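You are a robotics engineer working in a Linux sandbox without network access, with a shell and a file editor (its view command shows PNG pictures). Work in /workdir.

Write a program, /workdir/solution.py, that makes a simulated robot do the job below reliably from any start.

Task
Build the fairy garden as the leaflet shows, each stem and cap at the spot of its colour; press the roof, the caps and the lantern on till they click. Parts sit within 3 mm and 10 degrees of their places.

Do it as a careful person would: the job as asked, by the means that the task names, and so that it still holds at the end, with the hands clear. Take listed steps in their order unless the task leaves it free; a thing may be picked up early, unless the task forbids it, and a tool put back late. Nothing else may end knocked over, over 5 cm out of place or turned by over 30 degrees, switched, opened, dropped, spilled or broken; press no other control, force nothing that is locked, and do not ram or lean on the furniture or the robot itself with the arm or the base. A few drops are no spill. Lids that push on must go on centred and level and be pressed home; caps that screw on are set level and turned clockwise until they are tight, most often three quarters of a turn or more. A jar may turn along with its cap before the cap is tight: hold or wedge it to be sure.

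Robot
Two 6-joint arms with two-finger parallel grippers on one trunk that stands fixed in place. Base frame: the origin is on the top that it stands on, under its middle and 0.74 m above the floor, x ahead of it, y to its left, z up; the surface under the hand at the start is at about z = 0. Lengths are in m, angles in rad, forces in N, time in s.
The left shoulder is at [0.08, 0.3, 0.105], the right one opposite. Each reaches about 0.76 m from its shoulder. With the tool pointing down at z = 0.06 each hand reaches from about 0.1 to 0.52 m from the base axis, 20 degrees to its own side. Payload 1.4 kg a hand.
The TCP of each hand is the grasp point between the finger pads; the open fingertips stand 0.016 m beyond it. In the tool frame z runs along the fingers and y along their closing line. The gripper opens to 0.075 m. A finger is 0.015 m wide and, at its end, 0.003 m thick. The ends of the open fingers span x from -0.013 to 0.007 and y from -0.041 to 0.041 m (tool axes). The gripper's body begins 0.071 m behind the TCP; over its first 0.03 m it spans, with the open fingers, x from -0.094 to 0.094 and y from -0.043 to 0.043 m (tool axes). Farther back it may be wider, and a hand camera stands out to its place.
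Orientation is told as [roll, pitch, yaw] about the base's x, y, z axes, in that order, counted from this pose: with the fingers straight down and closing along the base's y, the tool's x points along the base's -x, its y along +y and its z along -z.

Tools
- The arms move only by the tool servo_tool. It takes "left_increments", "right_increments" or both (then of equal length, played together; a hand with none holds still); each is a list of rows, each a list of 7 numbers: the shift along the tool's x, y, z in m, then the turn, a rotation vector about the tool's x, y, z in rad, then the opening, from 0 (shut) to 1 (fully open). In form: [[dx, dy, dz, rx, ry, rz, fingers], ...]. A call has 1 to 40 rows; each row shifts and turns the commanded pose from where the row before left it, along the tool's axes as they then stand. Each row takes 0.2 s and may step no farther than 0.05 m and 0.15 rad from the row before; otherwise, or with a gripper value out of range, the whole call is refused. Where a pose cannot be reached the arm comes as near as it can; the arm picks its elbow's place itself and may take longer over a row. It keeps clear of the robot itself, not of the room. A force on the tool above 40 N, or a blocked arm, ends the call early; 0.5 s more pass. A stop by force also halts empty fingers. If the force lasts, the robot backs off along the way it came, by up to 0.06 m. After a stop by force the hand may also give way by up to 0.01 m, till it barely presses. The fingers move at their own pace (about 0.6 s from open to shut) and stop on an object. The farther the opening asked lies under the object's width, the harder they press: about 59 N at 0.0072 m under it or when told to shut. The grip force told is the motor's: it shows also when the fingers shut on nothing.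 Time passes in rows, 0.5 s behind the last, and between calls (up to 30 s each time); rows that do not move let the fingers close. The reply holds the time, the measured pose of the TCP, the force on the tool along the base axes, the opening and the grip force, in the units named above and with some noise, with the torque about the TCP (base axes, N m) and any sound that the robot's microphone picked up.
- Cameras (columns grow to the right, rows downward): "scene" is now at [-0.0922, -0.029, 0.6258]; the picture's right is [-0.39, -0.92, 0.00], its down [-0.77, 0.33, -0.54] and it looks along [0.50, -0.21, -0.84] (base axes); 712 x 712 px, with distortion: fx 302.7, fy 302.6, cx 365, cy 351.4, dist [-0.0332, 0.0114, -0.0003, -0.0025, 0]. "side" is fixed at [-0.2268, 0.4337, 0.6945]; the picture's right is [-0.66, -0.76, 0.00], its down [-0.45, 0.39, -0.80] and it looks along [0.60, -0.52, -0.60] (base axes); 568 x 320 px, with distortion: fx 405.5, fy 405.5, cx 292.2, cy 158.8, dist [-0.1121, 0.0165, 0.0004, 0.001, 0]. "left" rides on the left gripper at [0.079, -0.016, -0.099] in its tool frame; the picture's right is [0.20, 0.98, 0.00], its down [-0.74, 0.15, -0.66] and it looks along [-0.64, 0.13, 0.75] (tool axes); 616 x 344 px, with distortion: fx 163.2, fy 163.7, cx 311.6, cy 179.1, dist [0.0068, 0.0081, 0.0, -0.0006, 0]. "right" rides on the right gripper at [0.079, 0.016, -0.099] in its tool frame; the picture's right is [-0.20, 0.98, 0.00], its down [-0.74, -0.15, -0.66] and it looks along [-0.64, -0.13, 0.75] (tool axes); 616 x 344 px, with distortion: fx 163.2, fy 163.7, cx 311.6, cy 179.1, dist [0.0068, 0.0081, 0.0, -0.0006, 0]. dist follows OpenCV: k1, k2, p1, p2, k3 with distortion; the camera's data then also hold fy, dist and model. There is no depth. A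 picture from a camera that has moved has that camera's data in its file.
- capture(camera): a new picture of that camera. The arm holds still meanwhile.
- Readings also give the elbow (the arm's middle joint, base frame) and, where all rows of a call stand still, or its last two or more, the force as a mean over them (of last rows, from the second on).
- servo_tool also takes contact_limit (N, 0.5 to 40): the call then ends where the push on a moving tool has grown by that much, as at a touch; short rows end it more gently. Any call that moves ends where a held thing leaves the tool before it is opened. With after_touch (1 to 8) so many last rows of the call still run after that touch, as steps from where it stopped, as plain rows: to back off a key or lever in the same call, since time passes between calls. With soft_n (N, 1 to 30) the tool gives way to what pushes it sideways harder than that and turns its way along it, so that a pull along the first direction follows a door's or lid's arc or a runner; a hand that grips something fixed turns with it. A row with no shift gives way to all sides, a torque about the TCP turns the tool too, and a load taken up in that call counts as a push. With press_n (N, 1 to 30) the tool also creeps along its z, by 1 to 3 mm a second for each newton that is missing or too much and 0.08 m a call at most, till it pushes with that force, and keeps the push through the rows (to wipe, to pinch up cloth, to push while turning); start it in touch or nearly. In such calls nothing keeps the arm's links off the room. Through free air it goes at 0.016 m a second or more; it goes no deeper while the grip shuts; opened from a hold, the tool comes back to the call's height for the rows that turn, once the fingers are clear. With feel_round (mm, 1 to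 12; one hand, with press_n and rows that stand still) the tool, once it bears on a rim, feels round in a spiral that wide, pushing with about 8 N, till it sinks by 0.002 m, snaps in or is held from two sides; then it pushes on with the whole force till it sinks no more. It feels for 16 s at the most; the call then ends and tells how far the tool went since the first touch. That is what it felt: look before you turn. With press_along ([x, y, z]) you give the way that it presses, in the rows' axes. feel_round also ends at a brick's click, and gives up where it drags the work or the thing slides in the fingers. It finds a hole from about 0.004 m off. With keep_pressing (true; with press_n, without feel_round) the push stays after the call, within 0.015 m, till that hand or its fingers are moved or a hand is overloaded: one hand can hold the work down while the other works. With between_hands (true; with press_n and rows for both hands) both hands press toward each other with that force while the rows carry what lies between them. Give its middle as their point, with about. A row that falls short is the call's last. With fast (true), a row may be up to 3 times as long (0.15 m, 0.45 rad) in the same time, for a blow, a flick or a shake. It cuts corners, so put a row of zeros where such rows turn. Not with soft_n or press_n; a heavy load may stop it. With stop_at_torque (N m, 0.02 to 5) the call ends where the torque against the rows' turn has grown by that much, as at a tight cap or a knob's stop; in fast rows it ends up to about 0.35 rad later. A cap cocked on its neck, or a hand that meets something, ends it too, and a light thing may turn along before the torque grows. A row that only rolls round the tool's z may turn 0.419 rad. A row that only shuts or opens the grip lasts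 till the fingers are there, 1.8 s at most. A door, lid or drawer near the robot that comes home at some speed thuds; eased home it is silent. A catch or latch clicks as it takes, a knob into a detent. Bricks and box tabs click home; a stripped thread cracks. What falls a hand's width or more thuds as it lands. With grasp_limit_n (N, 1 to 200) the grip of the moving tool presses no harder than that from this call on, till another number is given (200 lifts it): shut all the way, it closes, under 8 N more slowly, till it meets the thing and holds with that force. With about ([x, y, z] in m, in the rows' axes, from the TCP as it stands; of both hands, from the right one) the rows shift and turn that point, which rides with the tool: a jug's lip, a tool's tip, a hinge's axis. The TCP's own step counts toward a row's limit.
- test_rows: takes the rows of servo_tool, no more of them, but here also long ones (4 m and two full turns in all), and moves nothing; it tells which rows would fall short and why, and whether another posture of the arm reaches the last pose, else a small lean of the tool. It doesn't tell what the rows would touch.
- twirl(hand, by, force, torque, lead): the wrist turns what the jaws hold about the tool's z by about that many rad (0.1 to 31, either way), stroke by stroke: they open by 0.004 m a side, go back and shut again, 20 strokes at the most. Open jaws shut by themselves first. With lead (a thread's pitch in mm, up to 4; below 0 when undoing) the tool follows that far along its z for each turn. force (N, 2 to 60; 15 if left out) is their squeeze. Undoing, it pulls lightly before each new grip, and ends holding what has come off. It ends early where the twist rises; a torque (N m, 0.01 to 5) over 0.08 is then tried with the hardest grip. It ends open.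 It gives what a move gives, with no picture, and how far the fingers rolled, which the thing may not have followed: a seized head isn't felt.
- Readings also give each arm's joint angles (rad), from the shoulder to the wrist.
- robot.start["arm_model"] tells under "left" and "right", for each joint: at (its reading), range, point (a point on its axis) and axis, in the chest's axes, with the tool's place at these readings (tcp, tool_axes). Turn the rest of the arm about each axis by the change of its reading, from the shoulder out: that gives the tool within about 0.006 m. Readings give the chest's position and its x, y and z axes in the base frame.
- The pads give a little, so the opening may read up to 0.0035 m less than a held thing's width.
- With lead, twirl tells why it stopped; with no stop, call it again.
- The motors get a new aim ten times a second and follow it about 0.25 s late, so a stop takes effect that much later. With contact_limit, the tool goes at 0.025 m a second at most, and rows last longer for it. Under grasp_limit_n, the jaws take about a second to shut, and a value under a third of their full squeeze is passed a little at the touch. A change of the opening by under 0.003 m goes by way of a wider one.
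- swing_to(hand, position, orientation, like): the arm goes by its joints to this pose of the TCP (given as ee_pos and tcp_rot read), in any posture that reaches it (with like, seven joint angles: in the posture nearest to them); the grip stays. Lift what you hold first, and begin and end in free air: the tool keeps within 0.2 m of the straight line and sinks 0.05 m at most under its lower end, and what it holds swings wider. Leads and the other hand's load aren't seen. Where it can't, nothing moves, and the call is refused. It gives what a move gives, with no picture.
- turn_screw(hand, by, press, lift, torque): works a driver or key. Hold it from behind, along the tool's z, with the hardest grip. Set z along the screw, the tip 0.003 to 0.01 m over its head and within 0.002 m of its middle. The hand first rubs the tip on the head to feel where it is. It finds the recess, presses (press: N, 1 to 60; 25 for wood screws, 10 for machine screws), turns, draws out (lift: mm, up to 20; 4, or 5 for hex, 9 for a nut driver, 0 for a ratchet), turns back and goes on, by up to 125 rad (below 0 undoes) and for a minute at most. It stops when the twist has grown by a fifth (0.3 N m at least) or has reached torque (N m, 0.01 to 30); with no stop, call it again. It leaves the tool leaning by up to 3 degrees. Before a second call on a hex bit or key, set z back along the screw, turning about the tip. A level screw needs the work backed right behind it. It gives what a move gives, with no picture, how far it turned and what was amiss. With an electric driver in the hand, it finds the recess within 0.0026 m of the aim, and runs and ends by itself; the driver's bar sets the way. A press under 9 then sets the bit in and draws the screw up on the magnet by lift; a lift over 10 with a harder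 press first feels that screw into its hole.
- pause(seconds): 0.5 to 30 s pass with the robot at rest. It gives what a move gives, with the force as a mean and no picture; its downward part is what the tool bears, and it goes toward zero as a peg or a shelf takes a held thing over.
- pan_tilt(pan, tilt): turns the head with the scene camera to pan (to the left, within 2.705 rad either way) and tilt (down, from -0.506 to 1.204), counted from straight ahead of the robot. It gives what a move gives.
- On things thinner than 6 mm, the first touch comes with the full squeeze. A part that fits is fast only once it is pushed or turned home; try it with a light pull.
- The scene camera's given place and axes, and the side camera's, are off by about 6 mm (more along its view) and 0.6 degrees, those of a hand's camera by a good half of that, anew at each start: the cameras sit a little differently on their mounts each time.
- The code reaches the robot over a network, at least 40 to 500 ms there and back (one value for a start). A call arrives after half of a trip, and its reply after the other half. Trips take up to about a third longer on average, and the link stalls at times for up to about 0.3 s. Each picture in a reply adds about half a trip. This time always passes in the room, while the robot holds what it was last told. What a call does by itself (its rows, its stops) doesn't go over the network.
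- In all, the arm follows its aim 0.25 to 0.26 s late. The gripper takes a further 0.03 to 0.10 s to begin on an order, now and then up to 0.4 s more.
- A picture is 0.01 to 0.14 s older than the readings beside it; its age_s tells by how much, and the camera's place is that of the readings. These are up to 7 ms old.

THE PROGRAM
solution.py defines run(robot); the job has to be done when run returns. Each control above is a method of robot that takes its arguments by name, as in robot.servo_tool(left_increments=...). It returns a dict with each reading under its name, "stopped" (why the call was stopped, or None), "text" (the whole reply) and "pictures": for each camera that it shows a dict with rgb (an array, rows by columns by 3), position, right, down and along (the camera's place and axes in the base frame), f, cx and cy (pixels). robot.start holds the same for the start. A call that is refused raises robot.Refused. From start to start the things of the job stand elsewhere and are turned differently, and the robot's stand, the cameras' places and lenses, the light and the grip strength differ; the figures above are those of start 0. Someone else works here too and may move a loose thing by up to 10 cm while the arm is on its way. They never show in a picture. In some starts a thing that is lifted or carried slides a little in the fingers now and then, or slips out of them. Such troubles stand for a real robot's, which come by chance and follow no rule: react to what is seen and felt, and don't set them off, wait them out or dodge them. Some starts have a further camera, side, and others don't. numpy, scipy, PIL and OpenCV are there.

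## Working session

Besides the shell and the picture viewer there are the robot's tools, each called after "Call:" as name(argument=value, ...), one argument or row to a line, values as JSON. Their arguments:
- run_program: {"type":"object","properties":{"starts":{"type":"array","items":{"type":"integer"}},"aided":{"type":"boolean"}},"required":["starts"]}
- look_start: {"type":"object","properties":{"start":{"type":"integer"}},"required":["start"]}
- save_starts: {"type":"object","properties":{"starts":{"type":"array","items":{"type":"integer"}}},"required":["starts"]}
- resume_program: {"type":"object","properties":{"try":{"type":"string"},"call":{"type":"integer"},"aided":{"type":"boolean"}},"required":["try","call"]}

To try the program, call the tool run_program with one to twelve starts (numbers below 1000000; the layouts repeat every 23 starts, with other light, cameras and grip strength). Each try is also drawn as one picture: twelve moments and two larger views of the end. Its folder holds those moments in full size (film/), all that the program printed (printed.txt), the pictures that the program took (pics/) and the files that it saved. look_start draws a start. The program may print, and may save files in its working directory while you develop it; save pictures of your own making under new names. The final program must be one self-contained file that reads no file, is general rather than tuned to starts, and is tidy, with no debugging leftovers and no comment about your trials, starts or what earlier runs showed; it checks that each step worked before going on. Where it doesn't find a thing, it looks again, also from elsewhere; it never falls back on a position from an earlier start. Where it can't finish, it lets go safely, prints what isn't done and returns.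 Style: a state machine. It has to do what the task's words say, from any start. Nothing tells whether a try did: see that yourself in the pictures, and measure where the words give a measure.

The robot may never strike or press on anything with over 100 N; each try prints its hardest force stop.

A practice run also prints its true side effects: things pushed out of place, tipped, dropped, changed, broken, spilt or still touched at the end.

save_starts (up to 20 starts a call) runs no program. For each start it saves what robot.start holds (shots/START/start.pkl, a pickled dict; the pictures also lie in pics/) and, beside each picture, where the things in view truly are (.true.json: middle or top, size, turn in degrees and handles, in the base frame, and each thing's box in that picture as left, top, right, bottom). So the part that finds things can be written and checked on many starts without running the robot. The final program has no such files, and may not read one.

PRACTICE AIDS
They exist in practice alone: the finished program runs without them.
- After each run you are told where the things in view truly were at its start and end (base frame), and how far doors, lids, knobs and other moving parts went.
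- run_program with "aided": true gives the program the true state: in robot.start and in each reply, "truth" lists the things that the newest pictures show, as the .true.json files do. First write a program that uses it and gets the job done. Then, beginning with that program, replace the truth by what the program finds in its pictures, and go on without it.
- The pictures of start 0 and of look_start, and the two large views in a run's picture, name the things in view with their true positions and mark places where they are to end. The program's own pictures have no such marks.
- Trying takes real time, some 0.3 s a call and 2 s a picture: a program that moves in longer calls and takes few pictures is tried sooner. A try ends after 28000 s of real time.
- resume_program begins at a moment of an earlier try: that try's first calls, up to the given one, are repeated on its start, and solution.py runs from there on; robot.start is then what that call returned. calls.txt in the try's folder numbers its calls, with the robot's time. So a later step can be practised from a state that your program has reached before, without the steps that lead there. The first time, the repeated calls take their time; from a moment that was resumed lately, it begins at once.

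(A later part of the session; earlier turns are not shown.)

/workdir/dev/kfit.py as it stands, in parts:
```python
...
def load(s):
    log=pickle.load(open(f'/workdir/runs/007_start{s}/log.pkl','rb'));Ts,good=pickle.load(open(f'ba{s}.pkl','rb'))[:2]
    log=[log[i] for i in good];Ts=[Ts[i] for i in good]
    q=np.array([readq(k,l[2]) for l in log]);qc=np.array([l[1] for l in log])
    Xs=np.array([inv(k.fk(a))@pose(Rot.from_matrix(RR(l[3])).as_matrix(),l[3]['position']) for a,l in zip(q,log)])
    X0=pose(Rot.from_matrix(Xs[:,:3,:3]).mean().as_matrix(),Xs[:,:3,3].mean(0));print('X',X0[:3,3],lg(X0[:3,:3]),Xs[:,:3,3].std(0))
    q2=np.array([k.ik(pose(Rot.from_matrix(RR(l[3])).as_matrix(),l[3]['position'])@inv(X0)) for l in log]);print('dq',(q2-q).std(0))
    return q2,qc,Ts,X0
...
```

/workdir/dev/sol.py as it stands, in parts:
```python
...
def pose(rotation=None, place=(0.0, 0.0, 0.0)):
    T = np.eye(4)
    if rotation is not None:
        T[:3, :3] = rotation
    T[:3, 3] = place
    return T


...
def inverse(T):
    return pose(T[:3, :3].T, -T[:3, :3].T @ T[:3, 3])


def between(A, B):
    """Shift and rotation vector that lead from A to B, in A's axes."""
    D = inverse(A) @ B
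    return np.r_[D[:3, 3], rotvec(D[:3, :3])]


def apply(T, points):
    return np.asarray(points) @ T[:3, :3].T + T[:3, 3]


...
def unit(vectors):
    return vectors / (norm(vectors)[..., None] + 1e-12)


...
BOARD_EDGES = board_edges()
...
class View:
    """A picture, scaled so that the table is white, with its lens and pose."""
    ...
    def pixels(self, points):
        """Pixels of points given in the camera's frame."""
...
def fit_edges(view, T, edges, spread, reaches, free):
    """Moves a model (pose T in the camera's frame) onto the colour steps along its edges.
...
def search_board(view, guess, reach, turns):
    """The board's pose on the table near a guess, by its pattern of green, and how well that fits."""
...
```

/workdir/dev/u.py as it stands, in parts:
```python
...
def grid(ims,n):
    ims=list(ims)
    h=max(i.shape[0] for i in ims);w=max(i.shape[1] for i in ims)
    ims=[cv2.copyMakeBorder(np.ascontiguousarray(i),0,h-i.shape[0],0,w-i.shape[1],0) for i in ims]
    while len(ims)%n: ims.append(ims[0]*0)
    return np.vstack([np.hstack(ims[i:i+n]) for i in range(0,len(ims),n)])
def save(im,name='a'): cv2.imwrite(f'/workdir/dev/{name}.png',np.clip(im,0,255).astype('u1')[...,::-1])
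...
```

View /workdir/dev/a.png

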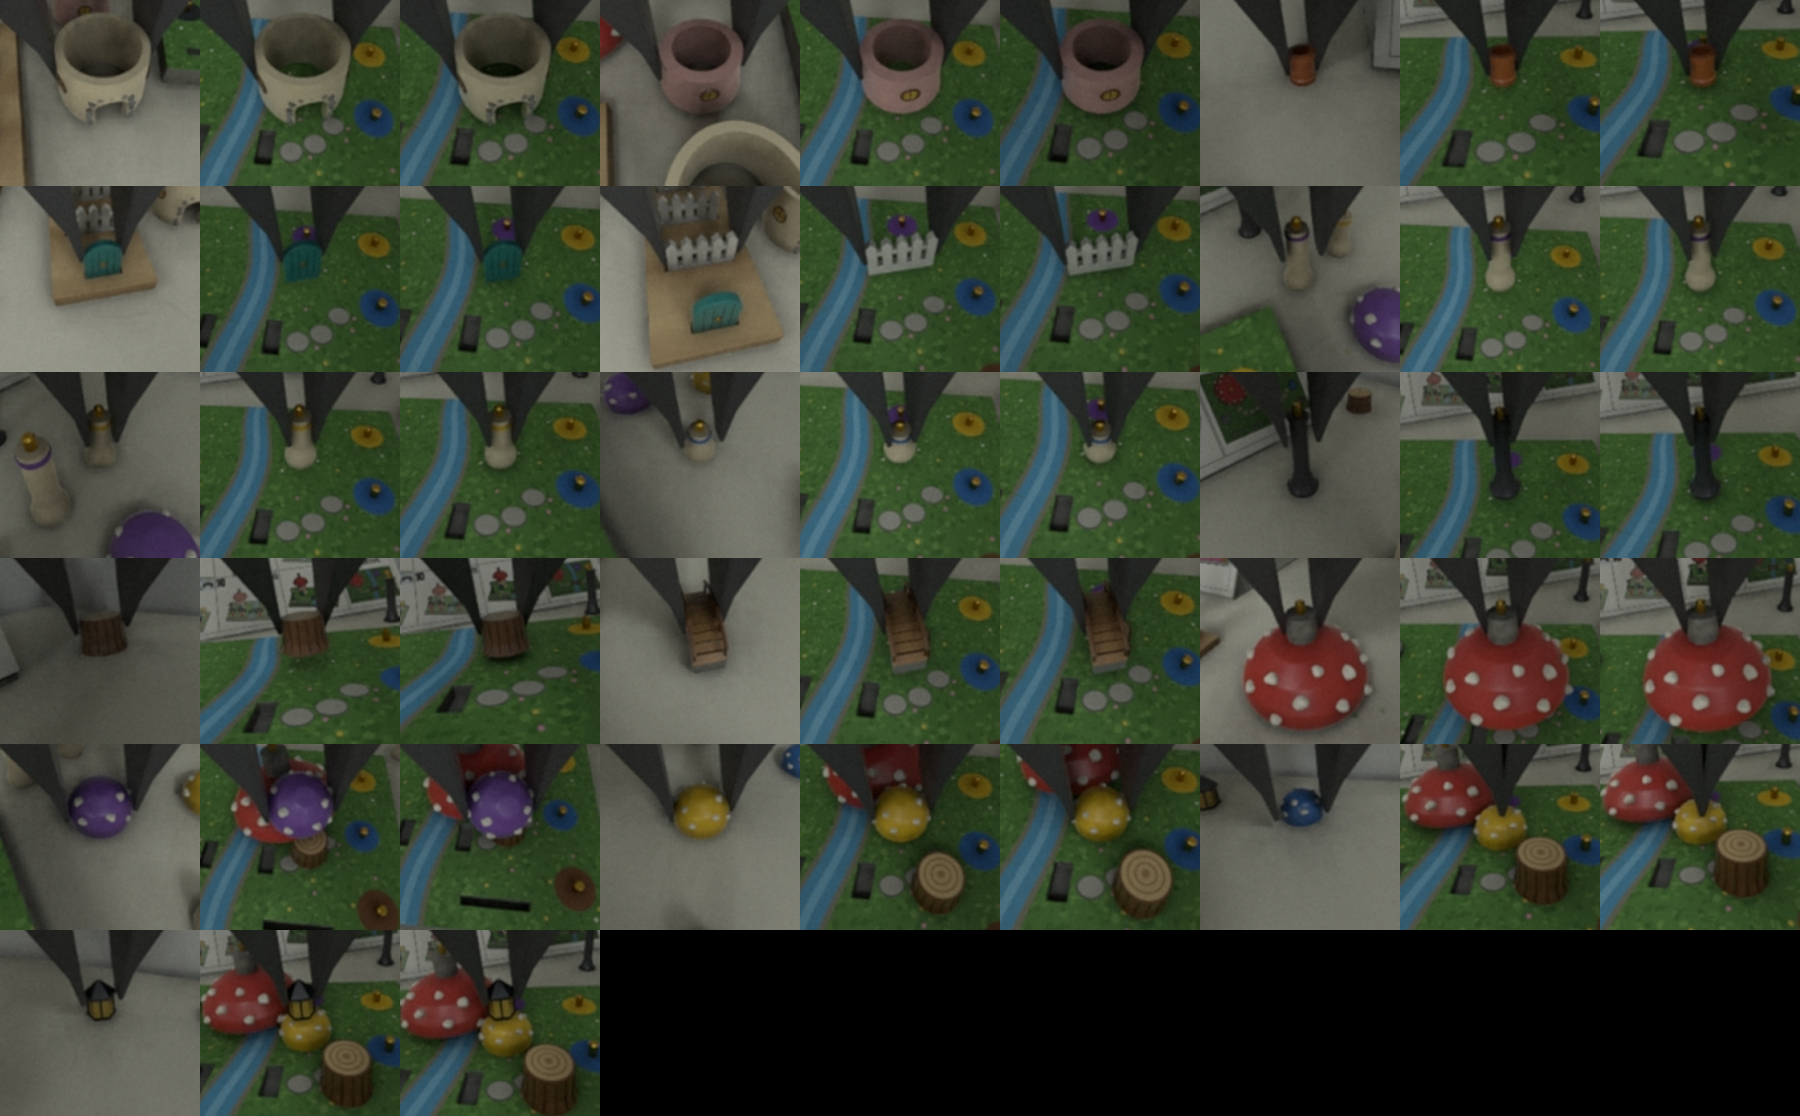

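View /workdir/runs/010_start65/film.png

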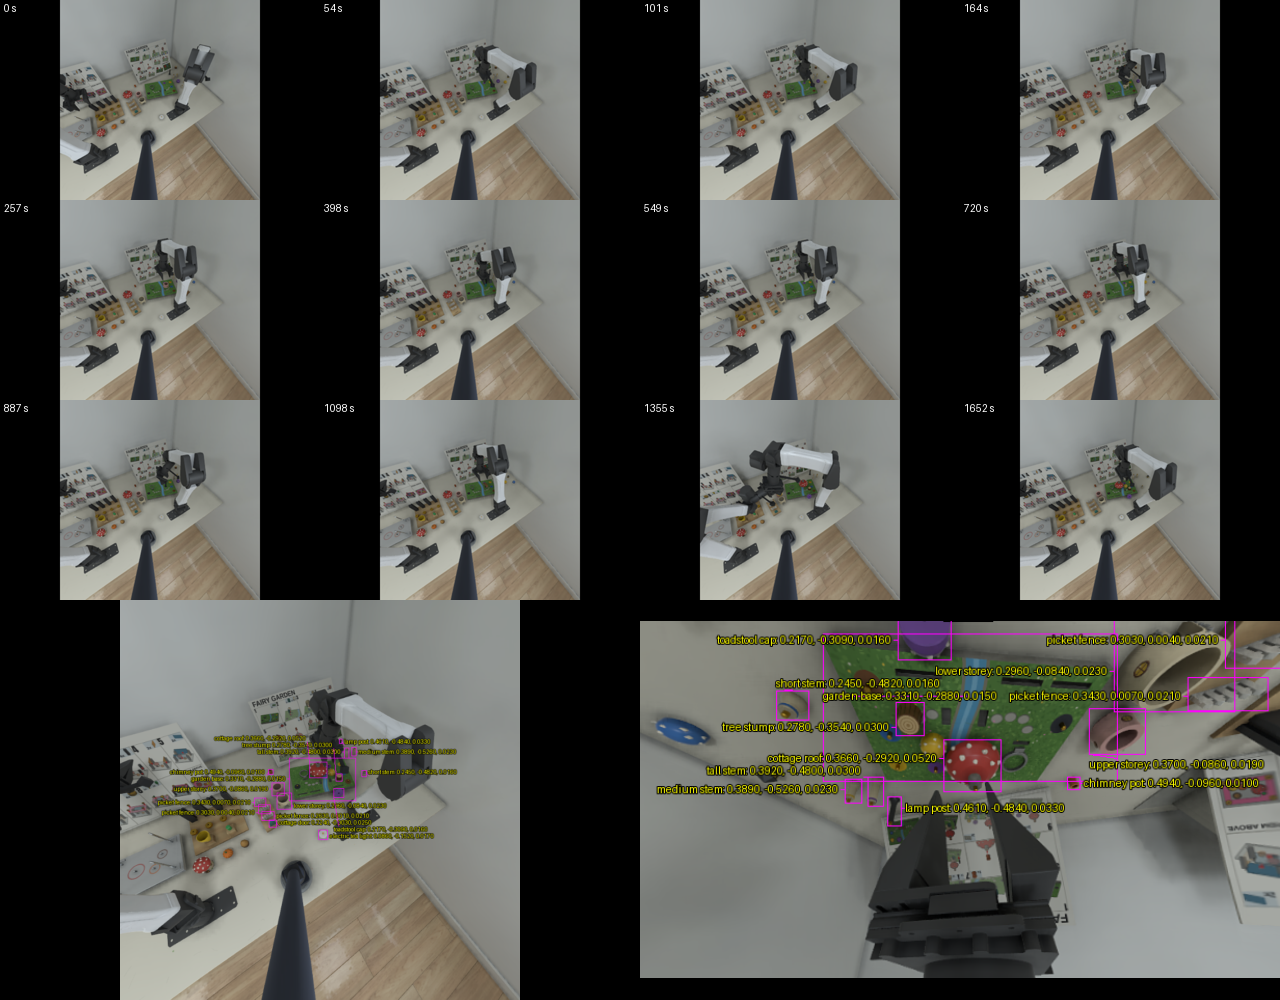

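```bash
cd /workdir/dev && cat > v1.py <<'E'
from u import *
log=pickle.load(open('../runs/010_start19/log.pkl','rb'))
ims=[]
for e in log:
    if e['tag'].split()[0] in('show',):
        im=np.rot90(e['pic']['rgb'],-1)
        ims.append(cv2.resize(im[235:385,170:320],None,fx=3,fy=3,interpolation=cv2.INTER_CUBIC))
save(grid(ims,4)*1.2)
seen={}
for e in log:
    for t in e['truth'] or []: seen[(t['name'],tuple(t['size']))]=1
print(list(seen))
E
python3 v1.py
```

```text
[('garden base', (0.28, 0.18, 0.03)), ('electric tea light', (0.034, 0.034, 0.033)), ('lower storey', (0.055, 0.055, 0.046)), ('upper storey', (0.051, 0.052, 0.037)), ('chimney pot', (0.017, 0.017, 0.02)), ('cottage door', (0.024, 0.005, 0.039)), ('picket fence', (0.044, 0.005, 0.031)), ('tall stem', (0.022, 0.022, 0.059)), ('medium stem', (0.022, 0.022, 0.045)), ('short stem', (0.022, 0.022, 0.031)), ('lamp post', (0.023, 0.023, 0.065)), ('tree stump', (0.03, 0.029, 0.02)), ('little bridge', (0.056, 0.02, 0.031)), ('cottage roof', (0.086, 0.082, 0.064))]
```

View /workdir/dev/a.png

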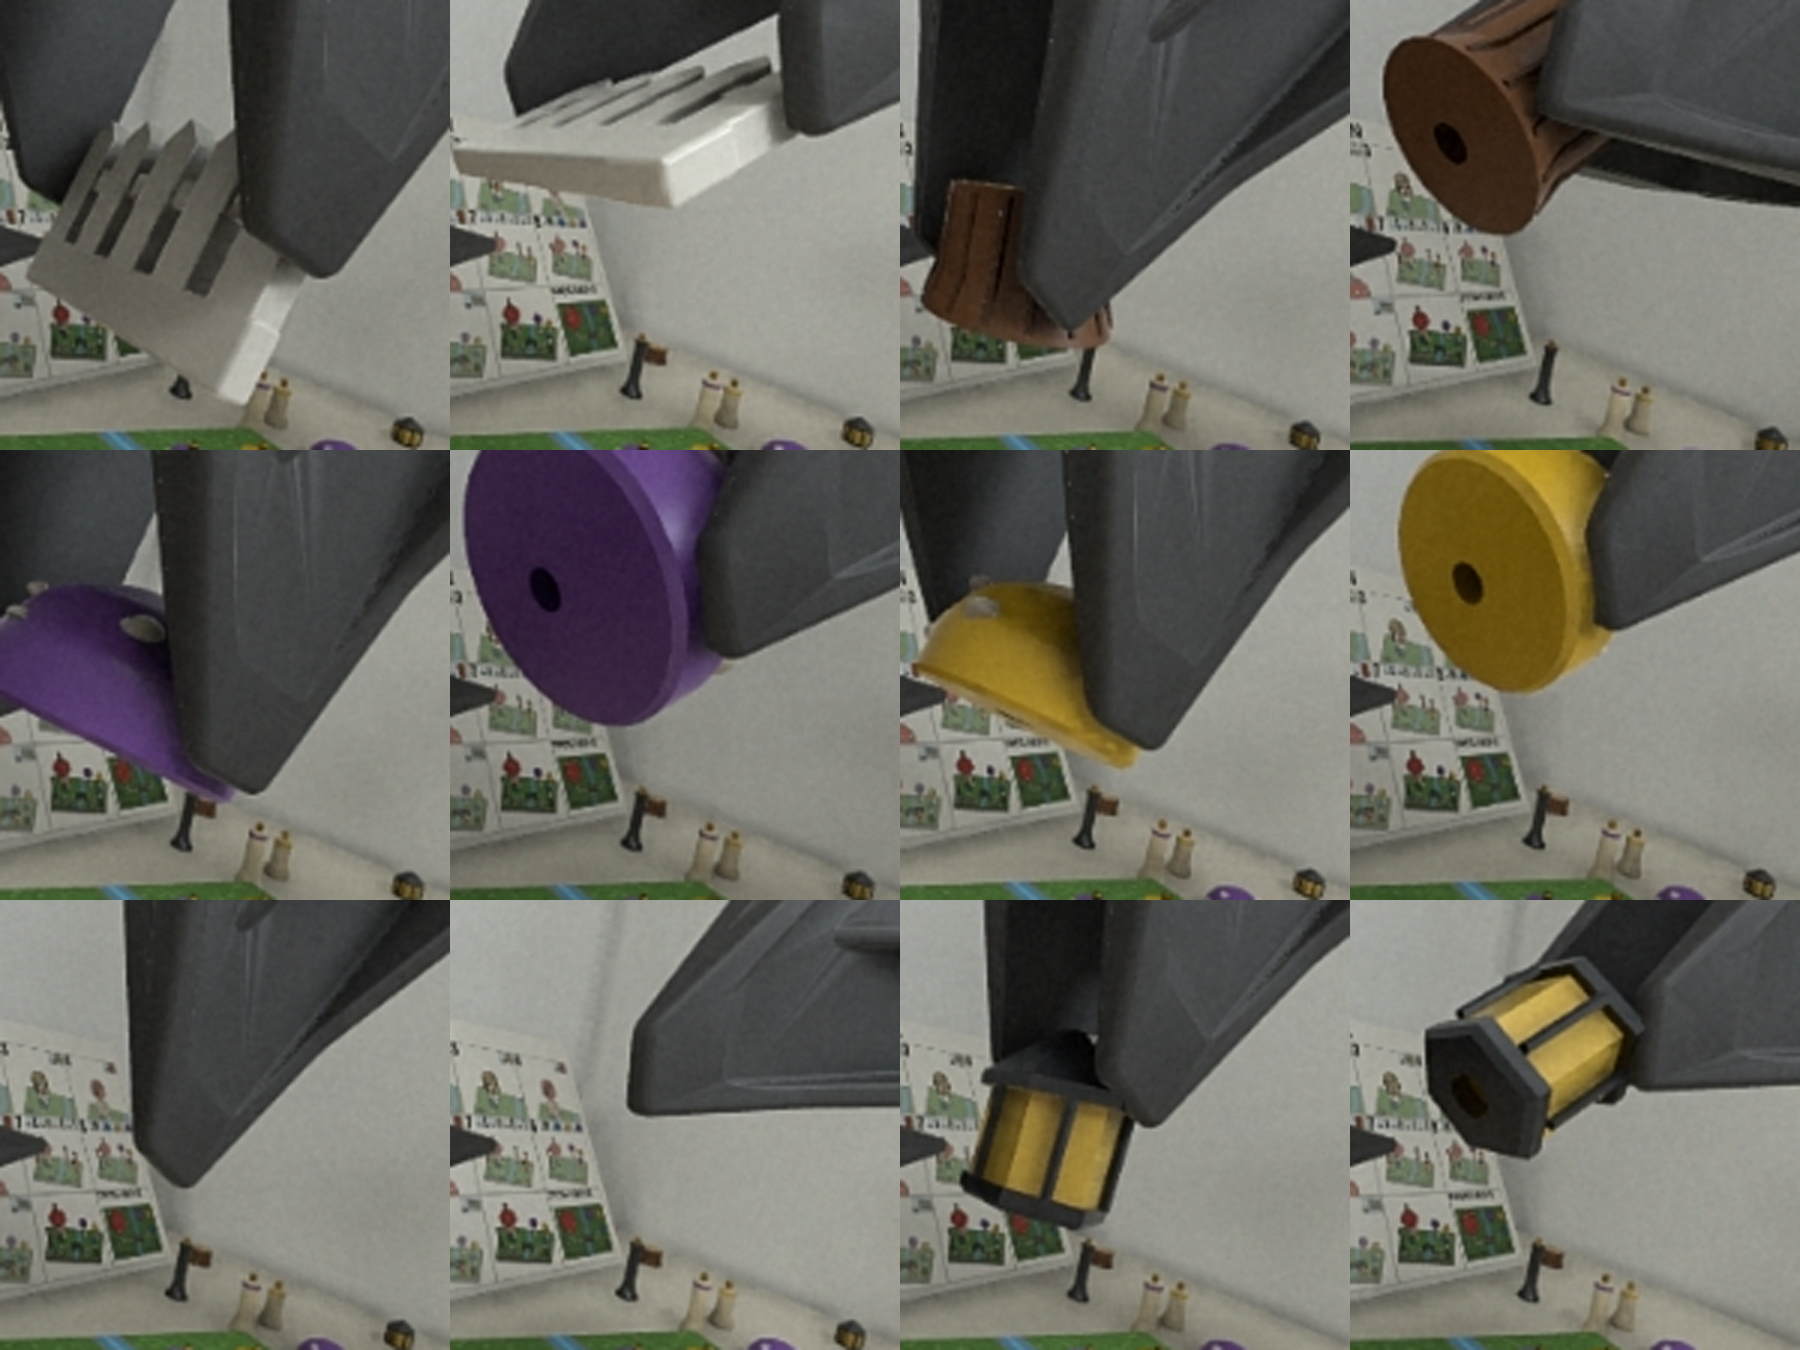

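```bash
cd /workdir/dev && cat > prep.py <<'E'
# registers every orbit/over/down picture to the board -> dev/orb<S>.pkl
from u import *
from sol import *
import sys
def handmask(v):
    g=v.rgb; dark=((g.max(2)<.62)&(g.max(2)-g.min(2)<.09)).astype('u1')
    dark=cv2.morphologyEx(dark,cv2.MORPH_OPEN,np.ones((3,3)))
    n,l=cv2.connectedComponents(dark);m=(l==l[300,310]).astype('u1')
    return 1-cv2.dilate(m,np.ones((7,7))).astype('f4')
if __name__=='__main__':
  for s in(19,42,65):
    log=pickle.load(open(f'../runs/010_start{s}/log.pkl','rb'));rs=[]
    for e in log:
        e.pop('truth')
        if e['tag'].split()[0] in('orbit','over','down','cal'):
            v=View(e['pic']);v.pose=e['cam'];v.free=handmask(v)
            B1,sc=search_board(v,e['B'],.02,np.radians([-1,0,1]))
            T,C,n,m=fit_edges(v,inverse(v.pose)@B1,BOARD_EDGES,np.diag(np.r_[[.004]*3,[.02]*3]**2),(6,4,2,2),v.free)
            e['inboard']=inverse(T);e['match']=(n,m);rs.append(np.r_[between(inverse(e['B'])@e['cam'],inverse(T))*1000,n,m])
    rs=np.array(rs);print(s,rs.mean(0),rs.std(0),rs.min(0))
    pickle.dump(log,open(f'orb{s}.pkl','wb'))
E
python3 prep.py; cat > v1.py <<'E'
from u import *
from sol import *
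import sys
log=pickle.load(open('orb19.pkl','rb'))
H=dict(tea=33,lower=46,upper=37,pot=20,door=39,fence=31,tall=59,medium=45,short=31,post=65,stump=20,bridge=31,roof=64,purple=23,yellow=21,blue=20,lantern=25)
W=dict(tea=50,lower=85,upper=75,pot=36,door=55,fence=62,tall=72,medium=58,short=46,post=78,stump=46,bridge=75,roof=110,purple=55,yellow=50,blue=45,lantern=40)
def look_at(v,P,width,n=220):
    c=apply(inverse(v.pose),P);z=unit(c);up=v.pose[2,:3];x=unit(np.cross(z,up));y=np.cross(z,x)
    g=(np.arange(n)-n/2+.5)/n*width
    pts=c+g[None,:,None]*x+g[:,None,None]*y
    return cv2.remap(v.rgb,v.pixels(pts).astype('f4'),None,cv2.INTER_CUBIC)*190
if __name__=='__main__':
  ims=[]
  for n in sys.argv[1:]:
    for e in log:
        if e['tag']=='orbit '+n:
            v=View(e['pic']);v.pose=e['inboard'];ims.append(look_at(v,[.056,.010,.02+H[n]/2000],W[n]/1000))
  save(grid(ims,8))
E
python3 v1.py lower upper pot door fence tall medium short
```

```text
19 [ -0.0617   0.1001   0.2419  -0.6768  -1.7615   0.5032 374.2034 399.9322] [  0.4575   0.2822   0.5224   2.2211   2.0517   1.5474 105.123  101.6879] [ -1.123   -0.7858  -1.0325  -6.3435  -6.7474  -3.4678 112.     200.    ]
42 [ -0.0076   0.3989   0.3338   0.08    -0.9975   1.6757 380.4859 410.5085] [  0.4352   0.3678   0.7598   2.3638   2.3003   2.1428 112.6135 111.4866] [ -1.1568  -0.4246  -1.3638  -7.2516 -17.0378  -3.0424   0.       0.    ]
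65 [  0.208    0.2231   0.3742  -1.1091  -1.6214   0.758  345.0621 393.678 ] [  0.4727   0.3715   0.6602   2.6109   1.9548   1.7754 114.221  105.8978] [ -0.9161  -0.792   -2.252   -8.0425  -6.823   -3.4906  88.     192.    ]
```

View /workdir/dev/a.png

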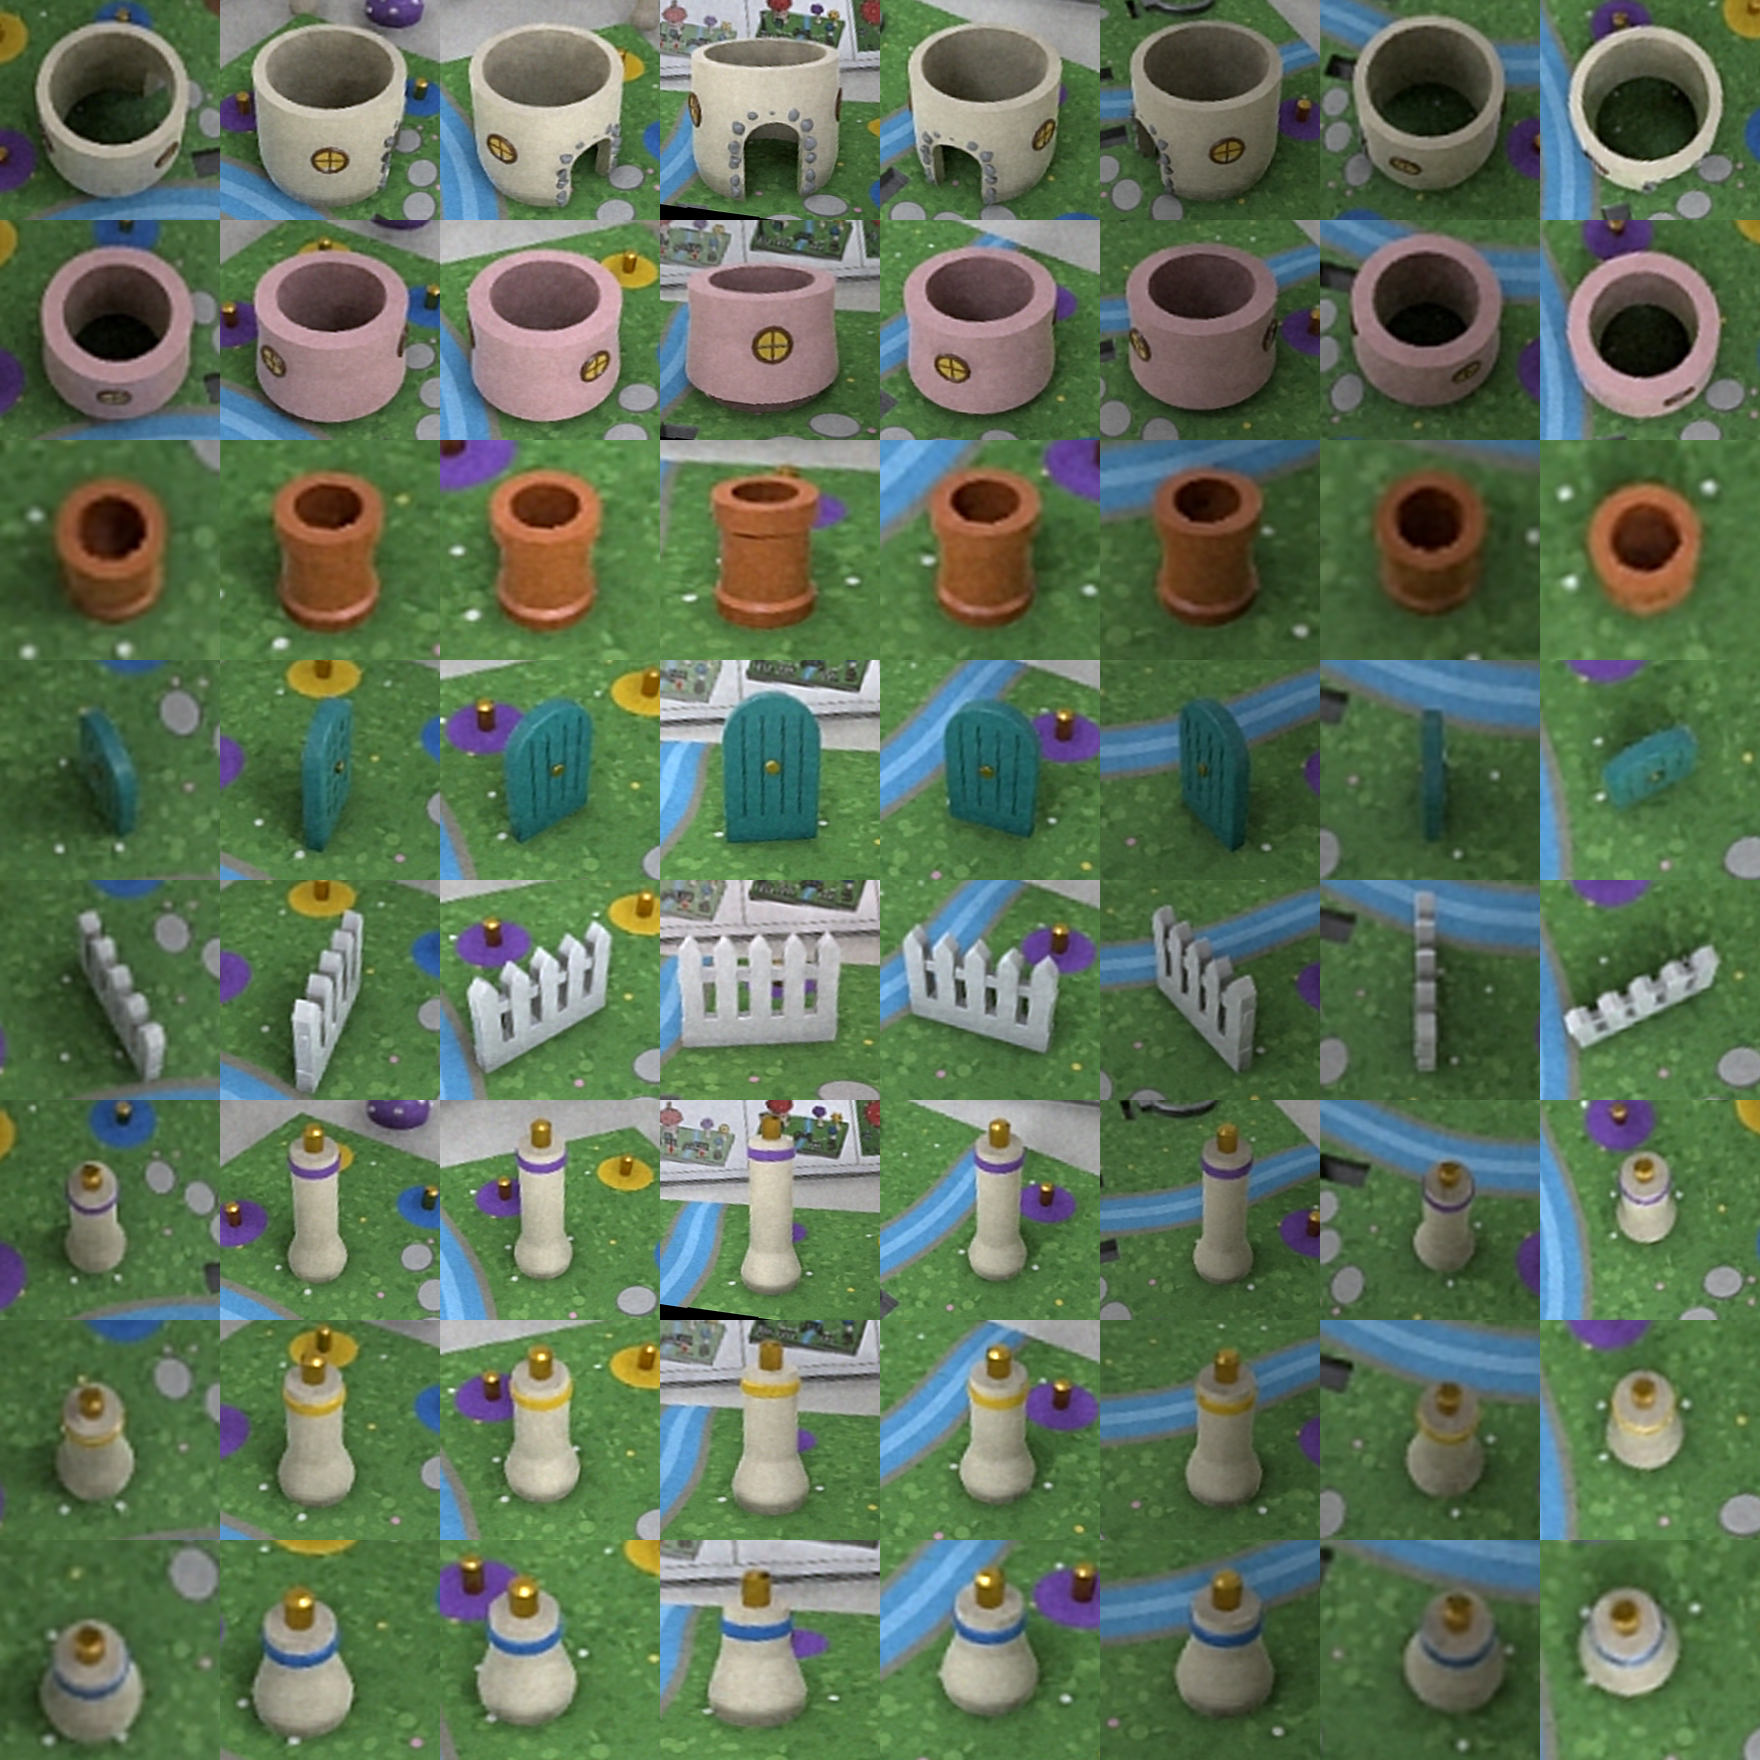

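```bash
cd /workdir/dev && python3 v1.py post stump bridge roof purple yellow lantern
```

```text
(no output)
```

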